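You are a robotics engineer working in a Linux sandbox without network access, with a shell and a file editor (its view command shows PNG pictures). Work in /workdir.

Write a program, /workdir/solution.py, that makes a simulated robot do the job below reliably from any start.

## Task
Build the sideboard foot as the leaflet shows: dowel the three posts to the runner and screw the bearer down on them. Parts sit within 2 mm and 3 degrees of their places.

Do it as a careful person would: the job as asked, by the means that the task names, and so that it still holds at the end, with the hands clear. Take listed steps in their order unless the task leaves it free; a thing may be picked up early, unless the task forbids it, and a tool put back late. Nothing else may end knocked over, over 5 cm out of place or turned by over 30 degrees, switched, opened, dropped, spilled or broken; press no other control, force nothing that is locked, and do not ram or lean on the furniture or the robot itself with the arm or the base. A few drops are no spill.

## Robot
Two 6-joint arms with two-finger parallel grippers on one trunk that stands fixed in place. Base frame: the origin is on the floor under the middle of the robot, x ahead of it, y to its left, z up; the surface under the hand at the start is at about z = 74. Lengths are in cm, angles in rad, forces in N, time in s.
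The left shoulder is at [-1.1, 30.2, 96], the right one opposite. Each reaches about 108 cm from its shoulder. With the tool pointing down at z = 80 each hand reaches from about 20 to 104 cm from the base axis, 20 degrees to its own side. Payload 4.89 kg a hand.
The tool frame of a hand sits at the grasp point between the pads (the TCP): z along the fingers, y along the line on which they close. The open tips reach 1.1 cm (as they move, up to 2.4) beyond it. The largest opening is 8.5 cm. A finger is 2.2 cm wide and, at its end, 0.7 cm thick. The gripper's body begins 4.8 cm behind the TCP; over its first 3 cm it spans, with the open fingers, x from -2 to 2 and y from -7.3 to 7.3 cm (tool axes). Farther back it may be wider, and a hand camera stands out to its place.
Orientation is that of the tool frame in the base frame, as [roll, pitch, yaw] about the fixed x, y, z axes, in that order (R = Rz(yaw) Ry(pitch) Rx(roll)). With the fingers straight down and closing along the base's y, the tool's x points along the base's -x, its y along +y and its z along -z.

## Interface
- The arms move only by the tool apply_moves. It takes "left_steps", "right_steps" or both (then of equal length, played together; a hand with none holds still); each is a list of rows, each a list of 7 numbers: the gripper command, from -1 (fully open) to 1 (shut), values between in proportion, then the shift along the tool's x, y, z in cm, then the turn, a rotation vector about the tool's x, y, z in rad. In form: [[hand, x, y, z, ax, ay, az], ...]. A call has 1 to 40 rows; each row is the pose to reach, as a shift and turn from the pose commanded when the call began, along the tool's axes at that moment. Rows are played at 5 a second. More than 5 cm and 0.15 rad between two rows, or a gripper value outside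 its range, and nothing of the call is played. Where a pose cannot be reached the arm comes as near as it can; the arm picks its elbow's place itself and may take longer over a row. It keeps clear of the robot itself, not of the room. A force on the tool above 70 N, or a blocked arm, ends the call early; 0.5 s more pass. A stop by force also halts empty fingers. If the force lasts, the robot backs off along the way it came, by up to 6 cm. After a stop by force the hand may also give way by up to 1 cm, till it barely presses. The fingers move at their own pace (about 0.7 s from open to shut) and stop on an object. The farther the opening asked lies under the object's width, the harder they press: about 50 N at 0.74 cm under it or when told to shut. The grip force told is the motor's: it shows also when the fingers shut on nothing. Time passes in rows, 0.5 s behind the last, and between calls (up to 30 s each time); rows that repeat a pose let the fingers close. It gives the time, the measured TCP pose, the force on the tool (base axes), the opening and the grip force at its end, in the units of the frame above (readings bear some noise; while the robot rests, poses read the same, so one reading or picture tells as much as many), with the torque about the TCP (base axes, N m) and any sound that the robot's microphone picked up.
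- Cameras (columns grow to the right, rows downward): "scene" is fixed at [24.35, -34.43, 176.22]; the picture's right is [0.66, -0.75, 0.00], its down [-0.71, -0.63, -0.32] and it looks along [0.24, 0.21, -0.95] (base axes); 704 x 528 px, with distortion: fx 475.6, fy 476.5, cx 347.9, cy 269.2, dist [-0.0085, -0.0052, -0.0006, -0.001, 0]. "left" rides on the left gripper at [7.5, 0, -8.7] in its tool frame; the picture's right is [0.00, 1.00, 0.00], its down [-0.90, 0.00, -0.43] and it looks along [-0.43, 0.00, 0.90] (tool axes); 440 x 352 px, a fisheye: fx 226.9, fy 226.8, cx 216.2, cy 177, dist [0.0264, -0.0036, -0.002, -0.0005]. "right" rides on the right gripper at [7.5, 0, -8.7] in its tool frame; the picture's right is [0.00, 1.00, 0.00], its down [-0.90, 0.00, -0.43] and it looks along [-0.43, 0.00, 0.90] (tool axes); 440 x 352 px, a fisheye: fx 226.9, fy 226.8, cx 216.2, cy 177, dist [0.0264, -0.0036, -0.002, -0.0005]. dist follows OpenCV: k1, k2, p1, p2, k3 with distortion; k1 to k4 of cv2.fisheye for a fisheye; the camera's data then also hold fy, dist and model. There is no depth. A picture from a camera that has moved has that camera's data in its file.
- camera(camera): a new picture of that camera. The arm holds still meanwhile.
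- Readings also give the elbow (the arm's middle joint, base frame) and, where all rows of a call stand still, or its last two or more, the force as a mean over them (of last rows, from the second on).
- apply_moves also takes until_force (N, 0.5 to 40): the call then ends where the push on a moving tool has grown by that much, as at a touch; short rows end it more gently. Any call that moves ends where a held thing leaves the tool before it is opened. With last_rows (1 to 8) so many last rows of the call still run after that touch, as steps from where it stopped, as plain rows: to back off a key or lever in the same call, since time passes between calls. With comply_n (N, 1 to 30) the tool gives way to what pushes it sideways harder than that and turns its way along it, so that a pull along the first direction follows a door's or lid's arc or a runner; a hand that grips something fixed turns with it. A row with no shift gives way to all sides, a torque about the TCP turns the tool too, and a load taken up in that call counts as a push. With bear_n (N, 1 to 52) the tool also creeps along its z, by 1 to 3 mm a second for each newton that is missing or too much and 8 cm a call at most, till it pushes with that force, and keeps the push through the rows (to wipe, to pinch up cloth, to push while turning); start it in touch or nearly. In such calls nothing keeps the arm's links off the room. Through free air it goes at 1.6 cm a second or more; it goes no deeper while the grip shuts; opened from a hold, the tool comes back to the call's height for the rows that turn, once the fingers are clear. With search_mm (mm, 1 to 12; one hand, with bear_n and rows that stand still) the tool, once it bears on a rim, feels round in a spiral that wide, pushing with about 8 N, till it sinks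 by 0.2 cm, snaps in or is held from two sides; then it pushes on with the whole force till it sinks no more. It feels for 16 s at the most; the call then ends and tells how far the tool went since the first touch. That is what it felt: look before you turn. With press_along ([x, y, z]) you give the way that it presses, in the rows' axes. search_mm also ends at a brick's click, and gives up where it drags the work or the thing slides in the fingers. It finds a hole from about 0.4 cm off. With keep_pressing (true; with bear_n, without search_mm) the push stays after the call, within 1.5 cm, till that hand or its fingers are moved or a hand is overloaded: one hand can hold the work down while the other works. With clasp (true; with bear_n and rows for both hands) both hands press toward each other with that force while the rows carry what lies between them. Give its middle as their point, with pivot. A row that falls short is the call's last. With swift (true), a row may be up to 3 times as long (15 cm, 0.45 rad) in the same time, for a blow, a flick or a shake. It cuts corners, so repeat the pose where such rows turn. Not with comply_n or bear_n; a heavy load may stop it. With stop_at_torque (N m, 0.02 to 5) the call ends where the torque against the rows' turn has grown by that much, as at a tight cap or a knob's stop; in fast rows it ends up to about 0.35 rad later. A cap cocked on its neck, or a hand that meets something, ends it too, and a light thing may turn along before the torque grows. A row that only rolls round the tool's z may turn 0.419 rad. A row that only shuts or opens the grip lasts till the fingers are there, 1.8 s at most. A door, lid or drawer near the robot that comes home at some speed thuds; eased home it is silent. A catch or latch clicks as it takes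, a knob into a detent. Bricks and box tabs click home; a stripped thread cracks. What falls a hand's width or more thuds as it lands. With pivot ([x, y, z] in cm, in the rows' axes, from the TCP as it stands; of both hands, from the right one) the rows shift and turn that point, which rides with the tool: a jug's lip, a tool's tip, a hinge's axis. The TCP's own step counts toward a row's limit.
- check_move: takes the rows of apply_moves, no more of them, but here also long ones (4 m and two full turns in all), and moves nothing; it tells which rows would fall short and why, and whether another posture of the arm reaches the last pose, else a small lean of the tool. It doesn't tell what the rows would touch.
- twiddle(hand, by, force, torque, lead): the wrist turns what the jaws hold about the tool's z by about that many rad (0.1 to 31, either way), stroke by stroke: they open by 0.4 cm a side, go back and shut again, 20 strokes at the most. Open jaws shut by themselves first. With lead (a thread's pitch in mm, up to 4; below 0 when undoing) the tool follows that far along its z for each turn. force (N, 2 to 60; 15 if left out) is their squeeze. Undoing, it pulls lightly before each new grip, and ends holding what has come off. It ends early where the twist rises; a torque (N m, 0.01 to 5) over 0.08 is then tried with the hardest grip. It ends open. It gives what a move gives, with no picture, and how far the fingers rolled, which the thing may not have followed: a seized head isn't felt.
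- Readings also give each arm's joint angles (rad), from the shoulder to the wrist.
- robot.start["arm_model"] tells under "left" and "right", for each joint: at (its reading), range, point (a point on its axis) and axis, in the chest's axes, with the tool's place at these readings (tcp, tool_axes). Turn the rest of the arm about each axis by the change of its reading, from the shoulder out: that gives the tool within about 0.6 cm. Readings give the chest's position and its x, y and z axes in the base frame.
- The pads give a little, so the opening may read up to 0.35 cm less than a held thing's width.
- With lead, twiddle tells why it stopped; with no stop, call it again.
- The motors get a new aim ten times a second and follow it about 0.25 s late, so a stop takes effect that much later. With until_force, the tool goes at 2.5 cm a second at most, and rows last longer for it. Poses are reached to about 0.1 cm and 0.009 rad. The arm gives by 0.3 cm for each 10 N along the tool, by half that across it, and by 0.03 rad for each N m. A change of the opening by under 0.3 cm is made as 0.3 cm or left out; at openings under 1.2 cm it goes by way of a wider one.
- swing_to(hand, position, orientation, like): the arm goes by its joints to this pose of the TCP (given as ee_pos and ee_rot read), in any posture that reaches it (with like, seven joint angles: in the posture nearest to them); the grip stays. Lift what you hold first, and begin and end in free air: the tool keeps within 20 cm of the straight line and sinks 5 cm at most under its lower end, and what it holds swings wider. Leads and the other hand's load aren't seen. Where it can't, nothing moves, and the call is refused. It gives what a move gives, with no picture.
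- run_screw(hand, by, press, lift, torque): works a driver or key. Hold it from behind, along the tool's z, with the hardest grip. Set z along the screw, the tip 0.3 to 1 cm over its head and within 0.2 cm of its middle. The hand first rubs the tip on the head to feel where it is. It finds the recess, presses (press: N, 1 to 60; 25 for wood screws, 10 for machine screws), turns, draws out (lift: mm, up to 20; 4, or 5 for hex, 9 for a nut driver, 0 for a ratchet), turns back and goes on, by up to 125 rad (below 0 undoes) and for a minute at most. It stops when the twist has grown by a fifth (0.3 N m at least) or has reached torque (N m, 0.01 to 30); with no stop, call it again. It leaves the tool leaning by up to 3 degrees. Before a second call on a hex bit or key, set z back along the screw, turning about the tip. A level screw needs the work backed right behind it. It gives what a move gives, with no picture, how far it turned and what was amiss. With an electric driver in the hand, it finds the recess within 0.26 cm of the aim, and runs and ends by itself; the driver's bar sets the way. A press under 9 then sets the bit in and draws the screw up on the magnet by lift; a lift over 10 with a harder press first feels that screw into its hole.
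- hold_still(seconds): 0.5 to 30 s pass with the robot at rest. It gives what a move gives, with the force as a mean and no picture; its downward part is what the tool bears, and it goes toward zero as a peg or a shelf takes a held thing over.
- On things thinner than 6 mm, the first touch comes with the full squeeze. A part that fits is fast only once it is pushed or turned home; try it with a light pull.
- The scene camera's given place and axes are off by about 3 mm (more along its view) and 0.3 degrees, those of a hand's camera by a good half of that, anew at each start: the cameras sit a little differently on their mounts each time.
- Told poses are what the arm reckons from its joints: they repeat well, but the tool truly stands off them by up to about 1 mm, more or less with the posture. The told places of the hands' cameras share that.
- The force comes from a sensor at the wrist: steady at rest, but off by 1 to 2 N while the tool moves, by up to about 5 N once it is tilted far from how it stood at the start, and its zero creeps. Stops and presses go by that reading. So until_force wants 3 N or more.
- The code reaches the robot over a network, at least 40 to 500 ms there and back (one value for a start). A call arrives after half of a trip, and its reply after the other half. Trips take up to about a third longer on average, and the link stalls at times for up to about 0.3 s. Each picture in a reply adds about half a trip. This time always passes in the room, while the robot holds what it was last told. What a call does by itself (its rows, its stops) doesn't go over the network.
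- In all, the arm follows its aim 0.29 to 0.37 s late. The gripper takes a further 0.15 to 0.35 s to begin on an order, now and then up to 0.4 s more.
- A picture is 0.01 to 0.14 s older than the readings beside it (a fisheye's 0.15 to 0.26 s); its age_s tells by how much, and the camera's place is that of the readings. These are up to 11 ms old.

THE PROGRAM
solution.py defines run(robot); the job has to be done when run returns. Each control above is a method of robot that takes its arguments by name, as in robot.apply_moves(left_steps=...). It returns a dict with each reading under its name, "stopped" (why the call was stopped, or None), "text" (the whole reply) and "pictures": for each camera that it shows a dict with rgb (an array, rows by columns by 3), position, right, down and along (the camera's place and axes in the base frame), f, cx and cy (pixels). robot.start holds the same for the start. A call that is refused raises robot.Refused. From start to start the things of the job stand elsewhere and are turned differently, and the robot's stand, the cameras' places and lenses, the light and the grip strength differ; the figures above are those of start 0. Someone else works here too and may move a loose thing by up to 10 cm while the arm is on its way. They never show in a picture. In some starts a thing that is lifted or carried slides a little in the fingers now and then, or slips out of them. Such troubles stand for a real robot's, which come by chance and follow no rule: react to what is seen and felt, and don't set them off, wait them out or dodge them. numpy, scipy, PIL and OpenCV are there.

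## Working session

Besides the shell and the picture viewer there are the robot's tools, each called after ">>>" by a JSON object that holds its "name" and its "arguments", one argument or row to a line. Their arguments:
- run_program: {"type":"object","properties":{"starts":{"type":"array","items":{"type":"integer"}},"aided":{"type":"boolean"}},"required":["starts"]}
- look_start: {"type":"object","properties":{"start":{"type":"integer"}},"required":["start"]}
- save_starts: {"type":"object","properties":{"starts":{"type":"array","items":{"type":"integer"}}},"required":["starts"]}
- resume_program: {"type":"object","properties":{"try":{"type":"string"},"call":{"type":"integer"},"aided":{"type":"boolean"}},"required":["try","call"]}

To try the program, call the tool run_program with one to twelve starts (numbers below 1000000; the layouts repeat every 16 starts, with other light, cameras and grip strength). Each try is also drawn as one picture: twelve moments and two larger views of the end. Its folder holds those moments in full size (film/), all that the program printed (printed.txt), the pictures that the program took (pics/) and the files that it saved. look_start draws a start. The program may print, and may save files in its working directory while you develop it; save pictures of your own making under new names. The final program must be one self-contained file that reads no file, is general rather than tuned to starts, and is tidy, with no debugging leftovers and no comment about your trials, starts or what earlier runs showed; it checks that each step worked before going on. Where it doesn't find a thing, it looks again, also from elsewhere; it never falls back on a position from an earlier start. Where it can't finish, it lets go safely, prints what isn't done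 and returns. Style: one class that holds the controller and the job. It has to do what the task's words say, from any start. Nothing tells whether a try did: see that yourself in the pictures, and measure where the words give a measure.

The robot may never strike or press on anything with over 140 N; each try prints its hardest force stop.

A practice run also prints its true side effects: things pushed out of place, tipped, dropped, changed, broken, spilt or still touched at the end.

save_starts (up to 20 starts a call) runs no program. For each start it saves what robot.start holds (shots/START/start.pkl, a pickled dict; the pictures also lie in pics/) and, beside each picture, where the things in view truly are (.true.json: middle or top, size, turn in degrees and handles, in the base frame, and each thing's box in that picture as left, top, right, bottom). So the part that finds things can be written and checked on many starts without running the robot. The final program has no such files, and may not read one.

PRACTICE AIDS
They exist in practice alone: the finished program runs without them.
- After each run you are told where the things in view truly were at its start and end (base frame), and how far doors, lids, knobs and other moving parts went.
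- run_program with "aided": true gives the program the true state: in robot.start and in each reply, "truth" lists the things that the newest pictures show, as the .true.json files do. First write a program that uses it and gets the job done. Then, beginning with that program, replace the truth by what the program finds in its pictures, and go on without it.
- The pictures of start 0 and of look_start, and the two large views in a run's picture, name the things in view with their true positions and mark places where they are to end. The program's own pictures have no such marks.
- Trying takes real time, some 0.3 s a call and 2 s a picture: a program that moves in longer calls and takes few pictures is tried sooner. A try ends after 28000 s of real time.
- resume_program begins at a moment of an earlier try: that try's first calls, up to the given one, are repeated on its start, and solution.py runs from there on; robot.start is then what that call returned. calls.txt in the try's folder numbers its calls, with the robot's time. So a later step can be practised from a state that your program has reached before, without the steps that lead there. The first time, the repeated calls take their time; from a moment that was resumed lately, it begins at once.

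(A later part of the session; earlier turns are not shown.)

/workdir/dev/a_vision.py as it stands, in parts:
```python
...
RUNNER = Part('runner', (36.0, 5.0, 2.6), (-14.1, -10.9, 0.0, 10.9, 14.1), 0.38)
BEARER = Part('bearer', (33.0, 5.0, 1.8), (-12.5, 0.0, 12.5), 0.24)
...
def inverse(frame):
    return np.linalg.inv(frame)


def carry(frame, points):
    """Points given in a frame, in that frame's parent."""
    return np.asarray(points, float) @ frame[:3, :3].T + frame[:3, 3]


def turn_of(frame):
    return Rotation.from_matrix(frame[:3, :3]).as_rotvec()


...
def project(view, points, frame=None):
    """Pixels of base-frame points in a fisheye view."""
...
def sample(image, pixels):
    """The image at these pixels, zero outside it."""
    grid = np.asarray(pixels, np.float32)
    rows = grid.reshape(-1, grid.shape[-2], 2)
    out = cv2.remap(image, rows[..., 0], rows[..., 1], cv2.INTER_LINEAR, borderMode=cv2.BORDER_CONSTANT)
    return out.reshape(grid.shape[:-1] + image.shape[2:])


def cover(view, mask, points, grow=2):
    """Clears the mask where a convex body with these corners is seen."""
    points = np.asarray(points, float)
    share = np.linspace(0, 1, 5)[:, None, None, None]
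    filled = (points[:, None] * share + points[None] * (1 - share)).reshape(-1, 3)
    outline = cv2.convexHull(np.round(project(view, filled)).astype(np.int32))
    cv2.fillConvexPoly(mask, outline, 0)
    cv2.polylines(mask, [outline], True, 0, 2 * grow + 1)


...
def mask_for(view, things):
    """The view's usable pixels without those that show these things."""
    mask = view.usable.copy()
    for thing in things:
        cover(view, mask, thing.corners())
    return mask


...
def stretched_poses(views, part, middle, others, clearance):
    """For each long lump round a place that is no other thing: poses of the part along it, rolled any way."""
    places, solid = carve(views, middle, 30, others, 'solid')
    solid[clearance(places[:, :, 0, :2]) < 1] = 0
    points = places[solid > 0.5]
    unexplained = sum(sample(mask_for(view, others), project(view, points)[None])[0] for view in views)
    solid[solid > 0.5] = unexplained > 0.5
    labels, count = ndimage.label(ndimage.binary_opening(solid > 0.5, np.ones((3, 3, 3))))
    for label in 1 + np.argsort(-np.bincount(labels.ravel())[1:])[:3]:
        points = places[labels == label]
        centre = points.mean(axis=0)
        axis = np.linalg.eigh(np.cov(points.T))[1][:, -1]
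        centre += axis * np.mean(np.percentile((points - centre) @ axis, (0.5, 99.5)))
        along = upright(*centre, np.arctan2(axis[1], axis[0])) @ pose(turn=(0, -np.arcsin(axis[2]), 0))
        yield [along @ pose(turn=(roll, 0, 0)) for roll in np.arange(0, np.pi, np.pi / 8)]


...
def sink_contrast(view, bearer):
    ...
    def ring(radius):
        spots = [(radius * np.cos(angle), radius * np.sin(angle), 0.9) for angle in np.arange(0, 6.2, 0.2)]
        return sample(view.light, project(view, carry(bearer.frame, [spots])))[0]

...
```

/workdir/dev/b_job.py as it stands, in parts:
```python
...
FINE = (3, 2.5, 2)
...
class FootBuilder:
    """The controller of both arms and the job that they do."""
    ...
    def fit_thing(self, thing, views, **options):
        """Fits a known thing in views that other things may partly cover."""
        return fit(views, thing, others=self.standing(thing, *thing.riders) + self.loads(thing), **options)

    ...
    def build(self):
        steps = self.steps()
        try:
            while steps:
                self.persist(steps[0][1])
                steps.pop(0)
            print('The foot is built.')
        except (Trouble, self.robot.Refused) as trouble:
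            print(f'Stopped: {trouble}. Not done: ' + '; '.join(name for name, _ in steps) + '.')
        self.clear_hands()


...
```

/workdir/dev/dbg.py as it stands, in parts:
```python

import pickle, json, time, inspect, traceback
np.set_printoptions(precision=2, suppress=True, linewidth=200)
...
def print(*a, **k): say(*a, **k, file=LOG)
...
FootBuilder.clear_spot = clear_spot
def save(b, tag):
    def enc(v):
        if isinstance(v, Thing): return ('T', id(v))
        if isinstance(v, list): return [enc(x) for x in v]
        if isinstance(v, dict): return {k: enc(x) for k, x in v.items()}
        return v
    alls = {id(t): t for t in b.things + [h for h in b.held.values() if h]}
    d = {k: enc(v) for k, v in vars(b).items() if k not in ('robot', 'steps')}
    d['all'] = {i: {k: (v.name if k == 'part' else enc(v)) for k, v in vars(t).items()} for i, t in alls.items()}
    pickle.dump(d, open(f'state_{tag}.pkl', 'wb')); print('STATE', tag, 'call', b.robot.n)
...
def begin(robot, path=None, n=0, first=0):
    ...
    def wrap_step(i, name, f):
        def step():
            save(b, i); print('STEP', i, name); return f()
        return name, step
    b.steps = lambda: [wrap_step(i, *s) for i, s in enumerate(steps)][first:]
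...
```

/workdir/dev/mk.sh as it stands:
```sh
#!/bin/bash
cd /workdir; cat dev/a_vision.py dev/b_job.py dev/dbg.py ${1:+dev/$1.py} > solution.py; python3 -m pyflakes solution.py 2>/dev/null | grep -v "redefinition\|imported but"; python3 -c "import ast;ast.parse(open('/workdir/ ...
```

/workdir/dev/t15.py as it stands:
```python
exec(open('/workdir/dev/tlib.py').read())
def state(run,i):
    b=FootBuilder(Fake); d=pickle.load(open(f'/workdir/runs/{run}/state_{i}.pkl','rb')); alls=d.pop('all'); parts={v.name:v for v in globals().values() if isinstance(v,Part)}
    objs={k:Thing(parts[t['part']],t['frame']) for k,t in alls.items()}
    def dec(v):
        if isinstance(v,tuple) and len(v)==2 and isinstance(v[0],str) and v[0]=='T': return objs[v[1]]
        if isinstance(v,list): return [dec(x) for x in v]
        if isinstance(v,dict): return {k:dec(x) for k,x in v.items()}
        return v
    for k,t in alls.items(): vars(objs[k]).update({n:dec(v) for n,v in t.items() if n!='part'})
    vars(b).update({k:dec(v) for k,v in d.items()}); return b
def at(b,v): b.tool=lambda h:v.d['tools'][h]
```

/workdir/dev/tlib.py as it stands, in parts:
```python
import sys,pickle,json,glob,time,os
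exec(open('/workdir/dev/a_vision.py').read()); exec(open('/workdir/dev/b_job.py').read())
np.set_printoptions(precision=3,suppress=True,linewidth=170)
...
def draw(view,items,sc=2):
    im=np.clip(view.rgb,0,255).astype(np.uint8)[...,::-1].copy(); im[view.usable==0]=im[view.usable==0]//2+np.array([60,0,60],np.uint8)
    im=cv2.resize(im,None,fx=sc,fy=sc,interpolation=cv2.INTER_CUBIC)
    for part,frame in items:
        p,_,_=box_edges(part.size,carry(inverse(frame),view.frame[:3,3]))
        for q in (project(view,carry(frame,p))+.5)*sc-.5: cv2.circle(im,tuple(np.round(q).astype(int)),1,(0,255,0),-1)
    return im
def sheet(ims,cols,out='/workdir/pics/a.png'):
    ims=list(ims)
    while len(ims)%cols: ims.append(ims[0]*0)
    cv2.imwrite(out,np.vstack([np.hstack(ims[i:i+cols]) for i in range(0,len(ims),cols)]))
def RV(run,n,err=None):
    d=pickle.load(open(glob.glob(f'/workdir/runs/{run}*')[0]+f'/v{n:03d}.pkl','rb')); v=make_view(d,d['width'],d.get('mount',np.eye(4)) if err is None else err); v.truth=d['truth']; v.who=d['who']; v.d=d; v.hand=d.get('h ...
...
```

```bash
cd /workdir; python3 - <<'E'
p='dev/a_vision.py'; s=open(p).read()
old=s[s.index("    grid = np.asarray(pixels, np.float32)\n    rows = grid"):s.index("def cover(")]
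new='''    grid = np.asarray(pixels, np.float32)
    count = grid.size // 2
    rows = np.resize(grid, (count // 512 + 1, 512, 2))
    out = cv2.remap(image, rows, None, cv2.INTER_LINEAR, borderMode=cv2.BORDER_CONSTANT)
    return out.reshape(len(rows) * 512, -1)[:count].reshape(grid.shape[:-1] + image.shape[2:])


'''
s=s.replace(old,new)
s=s.replace("sample(mask_for(view, others), project(view, points)[None])[0] for","sample(mask_for(view, others), project(view, points)) for")
s=s.replace("return sample(view.light, project(view, carry(bearer.frame, [spots])))[0]","return sample(view.light, project(view, carry(bearer.frame, spots)))")
open(p,'w').write(s)
E
cat dev/tlib.py; cat dev/t26.py
```

```text
import sys,pickle,json,glob,time,os
exec(open('/workdir/dev/a_vision.py').read()); exec(open('/workdir/dev/b_job.py').read())
np.set_printoptions(precision=3,suppress=True,linewidth=170)
def V(f,w=8.5,err=np.eye(4)): return make_view(pickle.load(open(f,'rb')),w,err)
def draw(view,items,sc=2):
    im=np.clip(view.rgb,0,255).astype(np.uint8)[...,::-1].copy(); im[view.usable==0]=im[view.usable==0]//2+np.array([60,0,60],np.uint8)
    im=cv2.resize(im,None,fx=sc,fy=sc,interpolation=cv2.INTER_CUBIC)
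    for part,frame in items:
        p,_,_=box_edges(part.size,carry(inverse(frame),view.frame[:3,3]))
        for q in (project(view,carry(frame,p))+.5)*sc-.5: cv2.circle(im,tuple(np.round(q).astype(int)),1,(0,255,0),-1)
    return im
def sheet(ims,cols,out='/workdir/pics/a.png'):
    ims=list(ims)
    while len(ims)%cols: ims.append(ims[0]*0)
    cv2.imwrite(out,np.vstack([np.hstack(ims[i:i+cols]) for i in range(0,len(ims),cols)]))
def RV(run,n,err=None):
    d=pickle.load(open(glob.glob(f'/workdir/runs/{run}*')[0]+f'/v{n:03d}.pkl','rb')); v=make_view(d,d['width'],d.get('mount',np.eye(4)) if err is None else err); v.truth=d['truth']; v.who=d['who']; v.d=d; v.hand=d.get('hand'); return v
def pics(run): return sorted(int(f[-7:-4]) for f in glob.glob(glob.glob(f'/workdir/runs/{run}*')[0]+'/v???.pkl'))
def true_frame(v,name):
    t=[t for t in v.truth if t['name']==name]
    return upright(*t[0]['centre'],np.radians(t[0]['yaw'])) if t else None
class Fake:
    start={f'{h}_{k}':v for h in HANDS for k,v in (('ee_pos',[0,0,0]),('ee_rot',[0,0,0]))}
exec(open('/workdir/dev/t15.py').read())
import re
from multiprocessing import Pool
cases=[]
for run in sorted(glob.glob('/workdir/runs/03[01]*')):
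    name=os.path.basename(run); log=open(run+'/log.txt').read()
    marks=[(int(n),t) for t,n in re.findall(r'STATE (d\d) call (\d+)',log)]
    P=pics(name); W={n:pickle.load(open(f'{run}/v{n:03d}.pkl','rb'))['who'] for n in P}
    L=[n for n in P if W[n].startswith('look_around') and 'find_fallen' in W[n]]
    for k in range(0,len(L)-3,4):
        tag=[t for n,t in marks if n<L[k]][-1]
        cases.append((name,tag,L[k:k+4],[n for n in P if W[n].startswith('survey')]))
def do(c):
    name,tag,L,S=c
    b=state(name,tag); b.held={'left':None,'right':None}; b1=state(name,'1')
    sv=[RV(name,n) for n in S]
    for v in sv: v.frame=v.told@b.mount[v.hand]
    cl=clutter_map(sv,b1.things)
    post=b.posts[int(tag[1])]; vs=[RV(name,n) for n in L]
    mid=np.array(vs[3].d['tools']['left'][:2,3])+(4,0)
    others=[p.frame[:2,3] for p in b.posts if p is not post]
    tr=[t['centre'] for v in vs for t in v.truth if post.part.name in t['name'] and min(np.linalg.norm(t['centre'][:2]-o) for o in others)>1.5]
    t0=time.time(); res=[]
    for starts in tumbled_poses(vs,post.part,mid,b.standing(post),cl):
        q=b.fit_tumbled(post,vs,starts); e=np.linalg.norm(post.frame[:3,3]-tr[0]) if tr else -1
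        res.append(f"{'*' if 0<e<.6 else ''}q{q:.2f} e{e:.1f}")
    return f"{name} {tag} {L[0]} true {tr and tr[0]} mid {mid.round()} {res} {time.time()-t0:.0f}s"
with Pool(os.cpu_count()) as p:
    for r in p.imap(do,cases): print(r)
```

```bash
cd /workdir; python3 - <<'E'
p='dev/b_job.py'; s=open(p).read()
s=s.replace("""        except (Trouble, self.robot.Refused) as trouble:
            print(f'Stopped""","""        except Exception as trouble:
            print(f'Stopped""")
open(p,'w').write(s)
p='dev/dbg.py'; s=open(p).read()
s=s.replace("            save(b, i); print('STEP', i, name); return f()\n","            save(b, i if not os.path.exists(f'state_{i}.pkl') else f'{i}_{b.robot.n}'); print('STEP', i, name); return f()\n")
s=s.replace("import pickle, json,","import os, pickle, json,")
s=s.replace("def save(b, tag):","""_persist = FootBuilder.persist
def persist(self, step):
    try: return _persist(self, step)
    except Trouble: raise
    except Exception: print('CRASH', traceback.format_exc()); raise
FootBuilder.persist = persist
_recover = FootBuilder.recover
def recover(self, thing):
    save(self, f'fall{self.robot.n}'); return _recover(self, thing)
FootBuilder.recover = recover
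def save(b, tag):""",1)
open(p,'w').write(s)
E
bash dev/mk.sh e14
```

```text
(no output)
```

>>> {"name": "resume_program", "arguments": {
  "try": "032_start139",
  "call": 239,
  "aided": true
}}

```text
start 139: the program ran to its end; ended at 741 s after 114 calls; force stops 0; side effects: none; picture: runs/034_start139/film.png
truly, at the start (base frame, cm): foot runner middle [43.6, -7.1, 75.3], turned -89.0 degrees; wide post middle [28.9, 25.5, 77.0], turned -156.0 degrees; narrow post middle [47.4, 24.4, 77.0], turned 137.0 degrees; wide post middle [54.8, 14.4, 77.0], turned 164.0 degrees; foot bearer middle [27.5, -6.0, 74.9], turned -90.0 degrees; wooden dowel middle [30.9, -33.4, 77.8], turned -63.0 degrees; wooden dowel middle [32.3, -36.1, 77.8], turned -63.0 degrees; wood screw middle [33.7, -38.8, 76.6], turned -63.0 degrees; wooden dowel middle [34.9, -41.5, 77.8], turned -63.0 degrees; wood screw middle [33.7, -32.1, 76.6], turned -63.0 degrees; wooden dowel middle [34.9, -34.8, 77.8], turned -63.0 degrees; wooden dowel middle [36.3, -37.4, 77.8], turned -63.0 degrees; wood screw middle [37.7, -40.1, 76.6], turned -63.0 degrees; cross screwdriver middle [57.7, -38.6, 84.1], turned -90.0 degrees; electric cross screwdriver middle [57.6, -30.2, 89.9], turned -90.0 degrees; way bar (green end pushed in: it drives in; red: o middle [57.1, -30.2, 84.8], slid to 0.5 (shut -0.5, open 0.5)
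truly, at the end (base frame, cm): foot runner middle [43.4, -7.1, 75.3], turned -90.0 degrees; wide post middle [43.4, -19.6, 79.6], turned -103.0 degrees; narrow post middle [43.4, -7.1, 79.6], turned -165.0 degrees; wide post middle [43.4, 5.4, 79.6], turned -85.0 degrees; foot bearer middle [43.4, -7.1, 83.5], turned -90.0 degrees; wood screw middle [57.9, -28.7, 81.3], turned 32.0 degrees; striped model door middle [47.2, 47.5, 79.5], turned -90.0 degrees; wide back panel middle [50.7, 47.5, 79.5], turned -90.0 degrees; striped model door middle [43.7, 47.5, 79.5], turned -90.0 degrees; cross screwdriver middle [57.7, -38.6, 84.1], turned -90.0 degrees; narrow back panel middle [54.2, 47.5, 79.5], turned -90.0 degrees; narrow back panel middle [57.7, 47.5, 79.5], turned -90.0 degrees; electric cross screwdriver middle [57.4, -30.3, 89.9], turned -90.0 degrees; wide back panel middle [61.2, 47.5, 79.5], turned -90.0 degrees; panel holder middle [52.5, 47.5, 75.5], turned -90.0 degrees; way bar (green end pushed in: it drives in; red: o middle [57.0, -30.2, 84.8], slid to 0.5 (shut -0.5, open 0.5)
truly, parts that move: way bar (green end pushed in: it drives in; red: o slides from -5 (shut) to 5 (open) mm: 5 at the start, 5 to 5 on the way, 5 at the end; electric cross screwdriver shaft turns from 0 (shut) to 360 (open) degrees: -0 at the start, -6003.7 to 0.1 on the way, -6003.7 at the end
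```

```bash
cd /workdir; cut -c1-220 runs/034_start139/log.txt | sed -n '15,120p'
```

```text
#249 t444 l take_bearer<set_bearer<persist [27.48 -6.04 77.77] F [-0.8  0.2 -3.3] w 5.01 g 50 
#250 t445 l travel<lay_bearer<set_bearer<persist [32.28 -7.15 77.75] F [-0.3  0.3 -2.9] w 5.01 g 50 
#251 t447 l lay_bearer<set_bearer<persist<persist [43.35 -7.14 87.35] F [-0.5  0.1 -2.6] w 5.01 g 50 
#252 t449 l lower<lay_bearer<set_bearer<persist [43.34 -7.13 85.66] F [ 0.2  0.9 -2.5] w 5.01 g 51 
#253 t452 l lower<lay_bearer<set_bearer<persist [43.36 -7.15 84.95] F [-0.1  0.4 -3.1] w 5.01 g 50 TOUCH
#254 t453 l jaws<let_go<lay_bearer<set_bearer<persist [43.36 -7.16 84.95] F [-0.4 -0.1 -1.5] w 7.51 g 0 
#255 t455 l lay_bearer<set_bearer<persist [43.3  -7.11 89.9 ] F [ 0.   0.1 -2.3] w 7.51 g 0 
#256 t459 l travel<watch<set_bearer [48.19 -7.19 93.37] F [-0.6  0.2 -0.9] w 7.51 g 0 
#257 pic l watch<set_bearer<persist<persist 
   fit bearer q1.00 n[84 56] m3 d [-0.02 -0.04  0.  ] [0.  0.  0.3] err [-0.15 -0.03 -0.  ] fit_thing<watch<set_bearer<per
STATE 10 call 257
STEP 10 drive the right screw
#258 t464 l travel<park<set_screw<persist [ 48.12  42.01 105.97] F [ 0.2  0.6 -1.7] w 7.51 g 0 
#259 t467 r travel<watch<take_driver<take_screw [ 57.46 -30.3  101.04] F [-0.2 -0.1 -0.1] w 7.09 g 0 
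#260 pic r watch<take_driver<take_screw<set_screw 
   fit tool block q0.92 n[100 143] m0 d [-0.15  0.22  0.  ] [0.  0.  0.3] err [-0.03  0.13  0.  ] fit_thing<watch<take_driver<ta
#261 t471 r travel<take_driver<take_screw<set_screw [ 57.64 -30.14 101.08] F [-0.1 -0.5  0.3] w 7.09 g 0 
#262 pic r take_driver<take_screw<set_screw<persist 
   fit driver q0.84 n[ 65 177] m0 d [-0.01 -0.07  0.  ] [ 0.   0.  -0.1] err [-0.04  0.04  1.35] fit_thing<take_driver<take_scr
#263 t473 r travel<close_on<take_driver<take_screw<set_s [ 57.52 -30.15  99.19] F [ 0.5 -0.2  0.3] w 7.09 g 0 
#264 t476 r lower<close_on<take_driver<take_screw<set_sc [ 57.56 -30.14  93.65] F [ 0.1 -0.5  0.4] w 7.09 g 0 
#265 t478 r jaws<close_on<take_driver<take_screw<set_scr [ 57.57 -30.14  93.67] F [-0.1 -0.5  0.7] w 4.2 g 50 
#266 pic r take_driver<take_screw<set_screw<persist<persist TIP true [ 0.1  -0.17 19.02] model [ 0.    0.   19.04]
#267 t481 r take_driver<take_screw<set_screw [ 57.55 -30.16 101.63] F [-0.1 -0.5 -3.5] w 4.2 g 50 
#268 t486 r travel<watch<watch_slot<take_screw [ 38.59 -32.04 104.87] F [-0.1 -0.4 -3. ] w 4.2 g 50 
#269 pic r watch<watch_slot<take_screw<set_screw TIP true [ 0.05  0.06 19.22] model [ 0.    0.   19.04]
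   fit stand q1.00 n[56 40] m0 d [-0.01 -0.01  0.  ] [0.  0.  0.2] err [] fit_thing<watch<watch_slot<tak
#270 t487 r take_screw<set_screw<persist<persist [ 33.59 -31.98 104.08] F [ 0.7 -0.4 -3.2] w 4.2 g 50 
#271 t489 r bring_bit<take_screw<set_screw<persist [ 33.56 -32.06  99.83] F [ 0.6 -0.1 -2.7] w 4.2 g 50 
#272 t491 r lower<bring_bit<take_screw<set_screw [ 33.59 -32.07  98.68] F [-0.3  0.  -2.9] w 4.2 g 50 
#273 t521 r run_driver<take_screw<set_screw<persist<pers [ 33.55 -32.03  99.83] rot [ 179.92    0.4  -179.92] F [ 0.   0.  -3.4] w 4.2 g 50 
#274 t523 r take_screw<set_screw<persist [ 33.52 -32.06 102.91] F [ 0.2 -0.2 -3.5] w 4.2 g 50 
#275 t524 r take_screw<set_screw<persist [ 33.51 -32.06 105.85] F [-0.1 -0.1 -3.4] w 4.2 g 50 
#276 t526 r travel<watch<watch_slot<take_screw [ 38.56 -32.04 105.12] F [-0.2 -0.6 -2.6] w 4.2 g 50 
#277 pic r watch<watch_slot<take_screw<set_screw TIP true [ 0.09  0.01 19.27] model [ 0.12  0.   19.25]
   fit stand q1.00 n[56 40] m0 d [-0.01  0.02  0.  ] [ 0.   0.  -0.1] err [] fit_thing<watch<watch_slot<tak
#278 t529 r travel<watch<drive_screw<set_screw [ 47.29 -19.61 112.89] F [-0.5 -0.4 -3.3] w 4.2 g 50 
#279 pic r watch<drive_screw<set_screw<persist TIP true [ 0.09  0.   19.24] model [ 0.14  0.   19.26]
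   fit runner q0.93 n[84 50] m0 d [-0.07  0.03  0.  ] [ 0.  0. -0.] err [-0.08  0.01  0.  ] fit_thing<watch<drive_screw<se
#280 t531 r bring_bit<drive_screw<set_screw<persist [ 43.32 -19.53 109.66] F [ 0.  -0.3 -3.2] w 4.2 g 50 
#281 t533 r lower<bring_bit<drive_screw<set_screw [ 43.33 -19.55 108.47] F [ 0.1 -0.3 -2.9] w 4.2 g 50 
#282 t534 r settle<bring_bit<drive_screw<set_screw [ 43.46 -19.52 108.47] F [-0.1 -0.2 -3. ] w 4.2 g 50 
#283 t536 r settle<bring_bit<drive_screw<set_screw [ 43.31 -19.55 108.46] F [ 0.2 -0.2 -3.4] w 4.2 g 50 
#284 t537 r settle<bring_bit<drive_screw<set_screw [ 43.4  -19.63 108.48] F [ 0.  -0.2 -3.2] w 4.2 g 50 
#285 t538 r settle<bring_bit<drive_screw<set_screw [ 43.42 -19.48 108.47] F [ 0.2 -0.1 -3.1] w 4.2 g 50 
#286 t572 r run_driver<drive_screw<set_screw<persist<per [ 43.08 -19.52 103.59] rot [ 180.04    2.01 -178.32] F [-0.3  0.3 -2.8] w 4.2 g 49 the twist has grown
      | heard: click
#287 pic r drive_screw<set_screw<persist<persist TIP true [ 0.41 -0.08 19.23] model [ 0.12  0.   19.28]
#288 t574 r rise<drive_screw<set_screw<persist [ 43.06 -19.58 109.56] F [-0.2 -0.4 -3.2] w 4.2 g 50 
#289 t576 r travel<drive_screw<set_screw [ 47.31 -19.55 112.71] F [-0.1  0.2 -3.2] w 4.2 g 50 
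#290 pic r drive_screw<set_screw<persist<persist TIP true [ 0.35 -0.02 19.25] model [ 0.43  0.   19.14]
STATE 11 call 290
STEP 11 drive the left screw
#291 t579 r travel<watch<watch_slot<take_screw [ 38.52 -38.71 106.45] F [ 0.7 -0.4 -2.6] w 4.2 g 50 
#292 pic r watch<watch_slot<take_screw<set_screw TIP true [ 0.46 -0.13 19.19] model [ 0.43  0.   19.14]
   fit stand q1.00 n[84 40] m0 d [-0.01  0.02  0.  ] [0. 0. 0.] err [] fit_thing<watch<watch_slot<tak
#293 t580 r take_screw<set_screw<persist<persist [ 33.62 -38.68 103.82] F [ 0.   0.  -2.8] w 4.2 g 50 
#294 t582 r bring_bit<take_screw<set_screw<persist [ 33.64 -38.67  99.66] F [ 0.4 -0.3 -2.3] w 4.2 g 50 
#295 t584 r lower<bring_bit<take_screw<set_screw [ 33.66 -38.68  98.53] F [ 0.   0.  -2.4] w 4.2 g 50 
#296 t651 r run_driver<take_screw<set_screw<persist<pers [ 33.14 -38.85  99.79] rot [178.43   1.6  113.91] F [ 0.3 -0.2 -3.5] w 4.2 g 49 
#297 t653 r take_screw<set_screw<persist [ 33.13 -38.85 102.87] F [-0.1 -0.2 -2.9] w 4.2 g 50 
#298 t654 r take_screw<set_screw<persist [ 33.12 -38.85 105.77] F [-0.1  0.  -3.8] w 4.2 g 49 
#299 t658 r travel<watch<watch_slot<take_screw [ 38.63 -38.66 106.57] F [-0.3  0.3 -3.5] w 4.2 g 49 
#300 pic r watch<watch_slot<take_screw<set_screw TIP true [ 0.37 -0.01 19.21] model [ 0.44  0.   19.13]
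   fit stand q1.00 n[84 40] m0 d [0.01 0.04 0.  ] [ 0.   0.  -0.1] err [] fit_thing<watch<watch_slot<tak
#301 t662 r travel<watch<drive_screw<set_screw [ 47.25   5.49 112.69] F [ 0.   0.1 -3. ] w 4.2 g 50 
#302 pic r watch<drive_screw<set_screw<persist TIP true [ 0.35 -0.13 19.23] model [ 0.42  0.   19.05]
   fit runner q0.41 n[85 48] m0 d [0.03 1.25 0.  ] [ 0.   0.  -4.1] err [ 1.16 -0.03  0.  ] fit_thing<watch<drive_screw<se
#303 t665 r travel<look_around<find_again<watch [ 47.29 -18.14 118.07] F [ 0.4  0.5 -3. ] w 4.2 g 50 
#304 pic r look_around<find_again<watch<drive_screw<set_screw TIP true [ 0.38  0.01 19.22] model [ 0.42  0.   19.05]
#305 t668 r travel<look_around<find_again<watch [ 57.28  -7.06 118.03] F [ 0.2  0.1 -3.1] w 4.2 g 49 
#306 pic r look_around<find_again<watch<drive_screw<set_screw TIP true [ 0.41 -0.07 19.28] model [ 0.42  0.   19.05]
#307 t670 r travel<look_around<find_again<watch [ 47.24   3.92 118.04] F [ 0.4  0.1 -3.2] w 4.2 g 50 
#308 pic r look_around<find_again<watch<drive_screw<set_screw TIP true [ 0.33 -0.05 19.14] model [ 0.42  0.   19.05]
#309 t672 r travel<look_around<find_again<watch [ 39.24  -7.08 118.03] F [ 0.5  0.1 -3. ] w 4.2 g 50 
#310 pic r look_around<find_again<watch<drive_screw<set_screw TIP true [ 0.33 -0.05 19.28] model [ 0.42  0.   19.05]
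   fit runner q0.86 n[316 155] m0 d [0.  0.1 0. ] [ 0.   0.  -0.5] err [0.01 0.01 0.  ] fit_thing<find_again<watch<dri
   fit runner q0.26 n[345 361] m0 d [-0.4  -0.48  0.  ] [ 0.   0.  -1.3] err [ 12.69 -33.59   0.  ] fit_thing<find_again<watch<dri
#311 t676 r travel<watch<drive_screw<set_screw [ 47.36   5.41 112.74] F [ 0.   0.2 -2.6] w 4.2 g 50 
#312 pic r watch<drive_screw<set_screw<persist TIP true [ 0.32 -0.04 19.14] model [ 0.42  0.   19.05]
   fit runner q0.42 n[85 48] m0 d [0.02 1.21 0.  ] [ 0.   0.  -4.3] err [ 1.22 -0.02  0.  ] fit_thing<watch<drive_screw<se
#313 t679 r travel<look_around<find_again<watch [ 47.44 -18.12 118.03] F [ 0.3  0.1 -3.4] w 4.2 g 50 
#314 pic r look_around<find_again<watch<drive_screw<set_screw TIP true [ 0.44 -0.01 19.78] model [ 0.42  0.   19.05]
#315 t682 r travel<look_around<find_again<watch [ 57.44  -7.06 118.09] F [ 0.5 -0.3 -3. ] w 4.2 g 50 
#316 pic r look_around<find_again<watch<drive_screw<set_screw TIP true [ 0.44 -0.07 19.69] model [ 0.42  0.   19.05]
#317 t684 r travel<look_around<find_again<watch [ 47.36   3.91 118.11] F [ 0.5 -0.1 -2.9] w 4.2 g 49 
#318 pic r look_around<find_again<watch<drive_screw<set_screw TIP true [ 0.31 -0.04 19.76] model [ 0.42  0.   19.05]
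#319 t686 r travel<look_around<find_again<watch [ 39.41  -7.09 117.99] F [ 0.5  0.  -3.1] w 4.2 g 49 
#320 pic r look_around<find_again<watch<drive_screw<set_screw TIP true [ 0.41 -0.02 19.74] model [ 0.42  0.   19.05]
   fit runner q0.87 n[319 153] m0 d [-0.01  0.    0.  ] [ 0.   0.  -0.5] err [0.02 0.02 0.  ] fit_thing<find_again<watch<dri
   fit runner q0.27 n[337 352] m0 d [-0.4  -0.27  0.  ] [ 0.  0. -1.] err [ 12.74 -33.59   0.  ] fit_thing<find_again<watch<dri
#321 t690 r travel<watch<drive_screw<set_screw [ 47.37   5.4  112.76] F [ 0.6  0.2 -2.3] w 4.2 g 50 
#322 pic r watch<drive_screw<set_screw<persist TIP true [ 0.42 -0.01 19.66] model [ 0.42  0.   19.05]
   fit runner q0.39 n[84 48] m0 d [0.   1.23 0.  ] [ 0.   0.  -4.4] err [1.24 0.01 0.  ] fit_thing<watch<drive_screw<se
#323 t693 r travel<look_around<find_again<watch [ 47.32 -18.12 118.11] F [-0.1  0.3 -3.1] w 4.2 g 50 
#324 pic r look_around<find_again<watch<drive_screw<set_screw TIP true [ 0.33 -0.01 19.76] model [ 0.42  0.   19.05]
#325 t695 r travel<look_around<find_again<watch [ 57.36  -7.05 118.01] F [ 0.1 -0.2 -3. ] w 4.2 g 50 
#326 pic r look_around<find_again<watch<drive_screw<set_screw TIP true [ 0.37 -0.08 19.76] model [ 0.42  0.   19.05]
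#327 t698 r travel<look_around<find_again<watch [ 47.31   3.87 118.13] F [ 0.6 -0.3 -2.9] w 4.2 g 50 
#328 pic r look_around<find_again<watch<drive_screw<set_screw TIP true [ 0.47 -0.   20.08] model [ 0.42  0.   19.05]
#329 t700 r travel<look_around<find_again<watch [ 39.32  -7.09 118.08] F [ 0.2  0.  -2.9] w 4.2 g 50 
#330 pic r look_around<find_again<watch<drive_screw<set_screw TIP true [ 0.33 -0.02 20.13] model [ 0.42  0.   19.05]
   fit runner q0.86 n[313 154] m0 d [ 0.01 -0.    0.  ] [ 0.   0.  -0.5] err [0.01 0.01 0.  ] fit_thing<find_again<watch<dri
   fit runner q0.27 n[335 331] m0 d [-0.33 -0.31  0.  ] [ 0.   0.  -0.4] err [ 12.71 -33.65   0.  ] fit_thing<find_again<watch<dri
#331 t704 r travel<watch<drive_screw<set_screw [ 47.41   5.43 112.71] F [ 0.2  0.5 -2.9] w 4.2 g 49 
#332 pic r watch<drive_screw<set_screw<persist TIP true [ 0.43 -0.06 20.05] model [ 0.42  0.   19.05]
```

```bash
cd /workdir; cut -c1-220 runs/034_start139/log.txt | sed -n '120,200p'; cat dev/t15.py; cat dev/show.py; python3 dev/show.py 034_start139 2 2 0,0,440,352 279 302
```

```text
#332 pic r watch<drive_screw<set_screw<persist TIP true [ 0.43 -0.06 20.05] model [ 0.42  0.   19.05]
   fit runner q0.41 n[84 48] m0 d [-0.01  1.24  0.  ] [ 0.   0.  -4.3] err [1.25 0.02 0.  ] fit_thing<watch<drive_screw<se
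#333 t707 r travel<look_around<find_again<watch [ 47.42 -18.16 118.02] F [ 0.1  0.5 -3. ] w 4.2 g 50 
#334 pic r look_around<find_again<watch<drive_screw<set_screw TIP true [ 0.37  0.03 20.07] model [ 0.42  0.   19.05]
#335 t709 r travel<look_around<find_again<watch [ 57.39  -7.1  118.06] F [-0.2 -0.6 -3. ] w 4.2 g 50 
#336 pic r look_around<find_again<watch<drive_screw<set_screw TIP true [ 0.34 -0.07 20.11] model [ 0.42  0.   19.05]
#337 t712 r travel<look_around<find_again<watch [ 47.37   3.9  118.1 ] F [ 0.3 -0.3 -3. ] w 4.2 g 50 
#338 pic r look_around<find_again<watch<drive_screw<set_screw TIP true [ 0.32 -0.07 20.  ] model [ 0.42  0.   19.05]
#339 t714 r travel<look_around<find_again<watch [ 39.4   -7.13 118.05] F [ 0.4  0.2 -2.9] w 4.2 g 50 
#340 pic r look_around<find_again<watch<drive_screw<set_screw TIP true [ 0.4 -0.  20.1] model [ 0.42  0.   19.05]
   fit runner q0.87 n[317 153] m0 d [-0.    0.02  0.  ] [ 0.   0.  -0.5] err [0.04 0.02 0.  ] fit_thing<find_again<watch<dri
   fit runner q0.30 n[337 354] m0 d [-0.42 -0.28  0.  ] [ 0.   0.  -0.6] err [ 12.73 -33.57   0.  ] fit_thing<find_again<watch<dri
Stopped: the runner cannot be made out. Not done: drive the left screw; drive the middle screw; put the driver back; check the foot.
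#341 t720 r travel<watch<return_driver<put_back [ 57.65 -27.19 109.67] F [ 0.  -0.2 -2.9] w 4.2 g 50 
#342 pic r watch<return_driver<put_back<clear_hands TIP true [ 0.47 -0.08 20.11] model [ 0.42  0.   19.05]
   fit tool block q1.00 n[39 23] m0 d [-0.01  0.01  0.  ] [ 0.   0.  -0.3] err [] fit_thing<watch<return_driver<
#343 t722 r bring_bit<return_driver<put_back<clear_hands [ 57.59 -30.22 102.71] F [ 0.2 -0.6 -5.3] w 4.2 g 50 
#344 t724 r lower<bring_bit<return_driver<put_back<clear [ 57.53 -30.1  101.6 ] F [ 0.  -0.1 -2.9] w 4.2 g 50 
#345 t725 r settle<bring_bit<return_driver<put_back<clea [ 57.51 -30.24 101.59] F [ 0.  -0.3 -2.8] w 4.2 g 50 
#346 t730 r lower<return_driver<put_back<clear_hands [ 57.54 -30.25  94.97] F [-0.2  0.2 -3. ] w 4.2 g 50 
#347 t732 r lower<return_driver<put_back<clear_hands [ 57.55 -30.24  94.6 ] F [-0.4 -0.3 -1.5] w 4.2 g 50 TOUCH
#348 t734 r jaws<let_go<return_driver<put_back<clear_han [ 57.55 -30.24  94.6 ] F [-0.2  0.   0.8] w 7.05 g 0 
#349 t736 r return_driver<put_back<clear_hands [ 57.61 -30.28 101.61] F [ 0.  -0.4 -0.1] w 7.05 g 0 
#350 t740 r travel<park<clear_hands<finish [ 52.05 -51.98 110.07] F [0.3 0.5 0.1] w 7.05 g 0 
#351 pic l finish 
#352 pic r finish 
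#353 pic s finish 
exec(open('/workdir/dev/tlib.py').read())
def state(run,i):
    b=FootBuilder(Fake); d=pickle.load(open(f'/workdir/runs/{run}/state_{i}.pkl','rb')); alls=d.pop('all'); parts={v.name:v for v in globals().values() if isinstance(v,Part)}
    objs={k:Thing(parts[t['part']],t['frame']) for k,t in alls.items()}
    def dec(v):
        if isinstance(v,tuple) and len(v)==2 and isinstance(v[0],str) and v[0]=='T': return objs[v[1]]
        if isinstance(v,list): return [dec(x) for x in v]
        if isinstance(v,dict): return {k:dec(x) for k,x in v.items()}
        return v
    for k,t in alls.items(): vars(objs[k]).update({n:dec(v) for n,v in t.items() if n!='part'})
    vars(b).update({k:dec(v) for k,v in d.items()}); return b
def at(b,v): b.tool=lambda h:v.d['tools'][h]
import sys,cv2,numpy as np,pickle,glob
run=glob.glob(f'/workdir/runs/{sys.argv[1]}*')[0]; cols=int(sys.argv[2]); sc=float(sys.argv[3]); crop=[int(c) for c in sys.argv[4].split(',')] if ',' in sys.argv[4] else None
ims=[]
for n in sys.argv[5 if crop else 4:]:
    im=pickle.load(open(f'{run}/v{int(n):03d}.pkl','rb'))['rgb'][...,::-1]
    if im.shape[0]!=352: im=cv2.resize(im,(440,352))
    if crop: im=im[crop[1]:crop[3],crop[0]:crop[2]]
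    im=cv2.resize(im,None,fx=sc,fy=sc,interpolation=cv2.INTER_CUBIC); cv2.putText(im,n,(4,14),0,0.5,(0,255,255),1); ims.append(im)
while len(ims)%cols: ims.append(ims[0]*0)
cv2.imwrite('/workdir/pics/a.png',np.vstack([np.hstack(ims[i:i+cols]) for i in range(0,len(ims),cols)]))
```

View /workdir/pics/a.png

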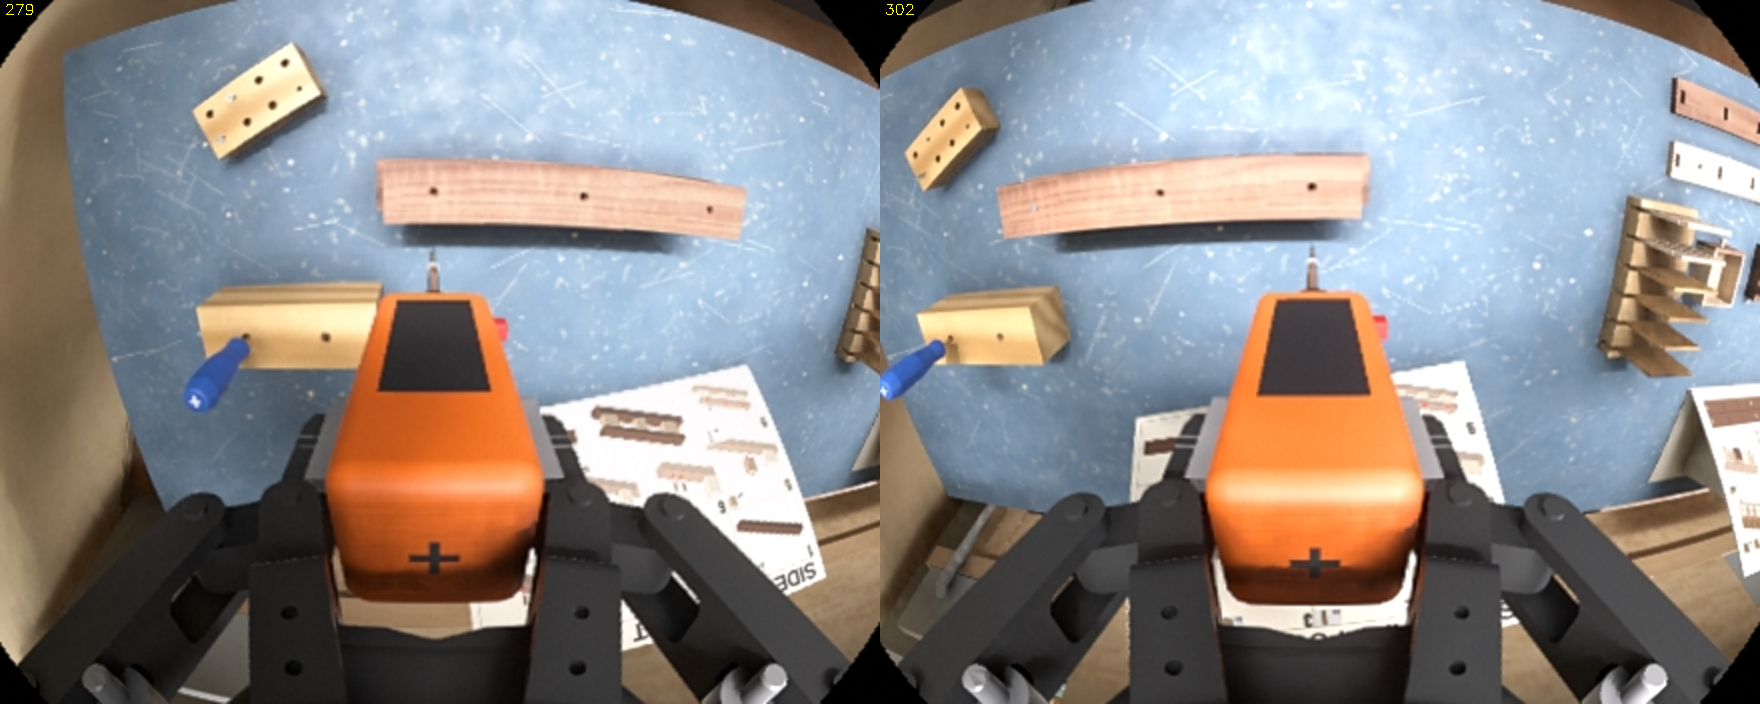

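```bash
cd /workdir; cat > dev/t33.py <<'E'
exec(open('/workdir/dev/t15.py').read())
b=state('034_start139',11); v=RV('034_start139',302); at(b,v)
b.bearer.holes=[-12.5,0]
for r in ((10,6,4,2.5,2),(10,),(6,),(4,),FINE,(4,)+FINE):
    s=b.fit_thing(b.runner,[v],reaches=r); d=inverse(b.runner.frame)@s.frame; print(r,s.quality,d[:3,3],np.degrees(turn_of(d)))
im=draw(v,[(BEARER,b.bearer.frame),(RUNNER,b.runner.frame)])
so=cv2.resize((np.dstack([v.solid]*3)*255).astype(np.uint8),None,fx=2,fy=2)
sheet([im,so],2)
print(v.rgb[120,150], v.warmth[120,150])
E
python3 dev/t33.py
```

```text
(10, 6, 4, 2.5, 2) 0.4120098039215686 [0.032 1.248 0.   ] [ 0.     0.    -4.144]
(10,) 0.5 [0.373 1.14  0.   ] [ 0.     0.    -3.974]
(6,) 0.5 [0.362 1.064 0.   ] [ 0.     0.    -3.762]
(4,) 0.5 [0.348 0.984 0.   ] [ 0.     0.    -3.527]
(3, 2.5, 2) 0.8348861283643891 [0.018 0.053 0.   ] [0.    0.    0.056]
(4, 3, 2.5, 2) 0.4181547619047619 [0.014 1.189 0.   ] [ 0.     0.    -3.949]
[73.093 83.008 90.421] -0.09442817
```

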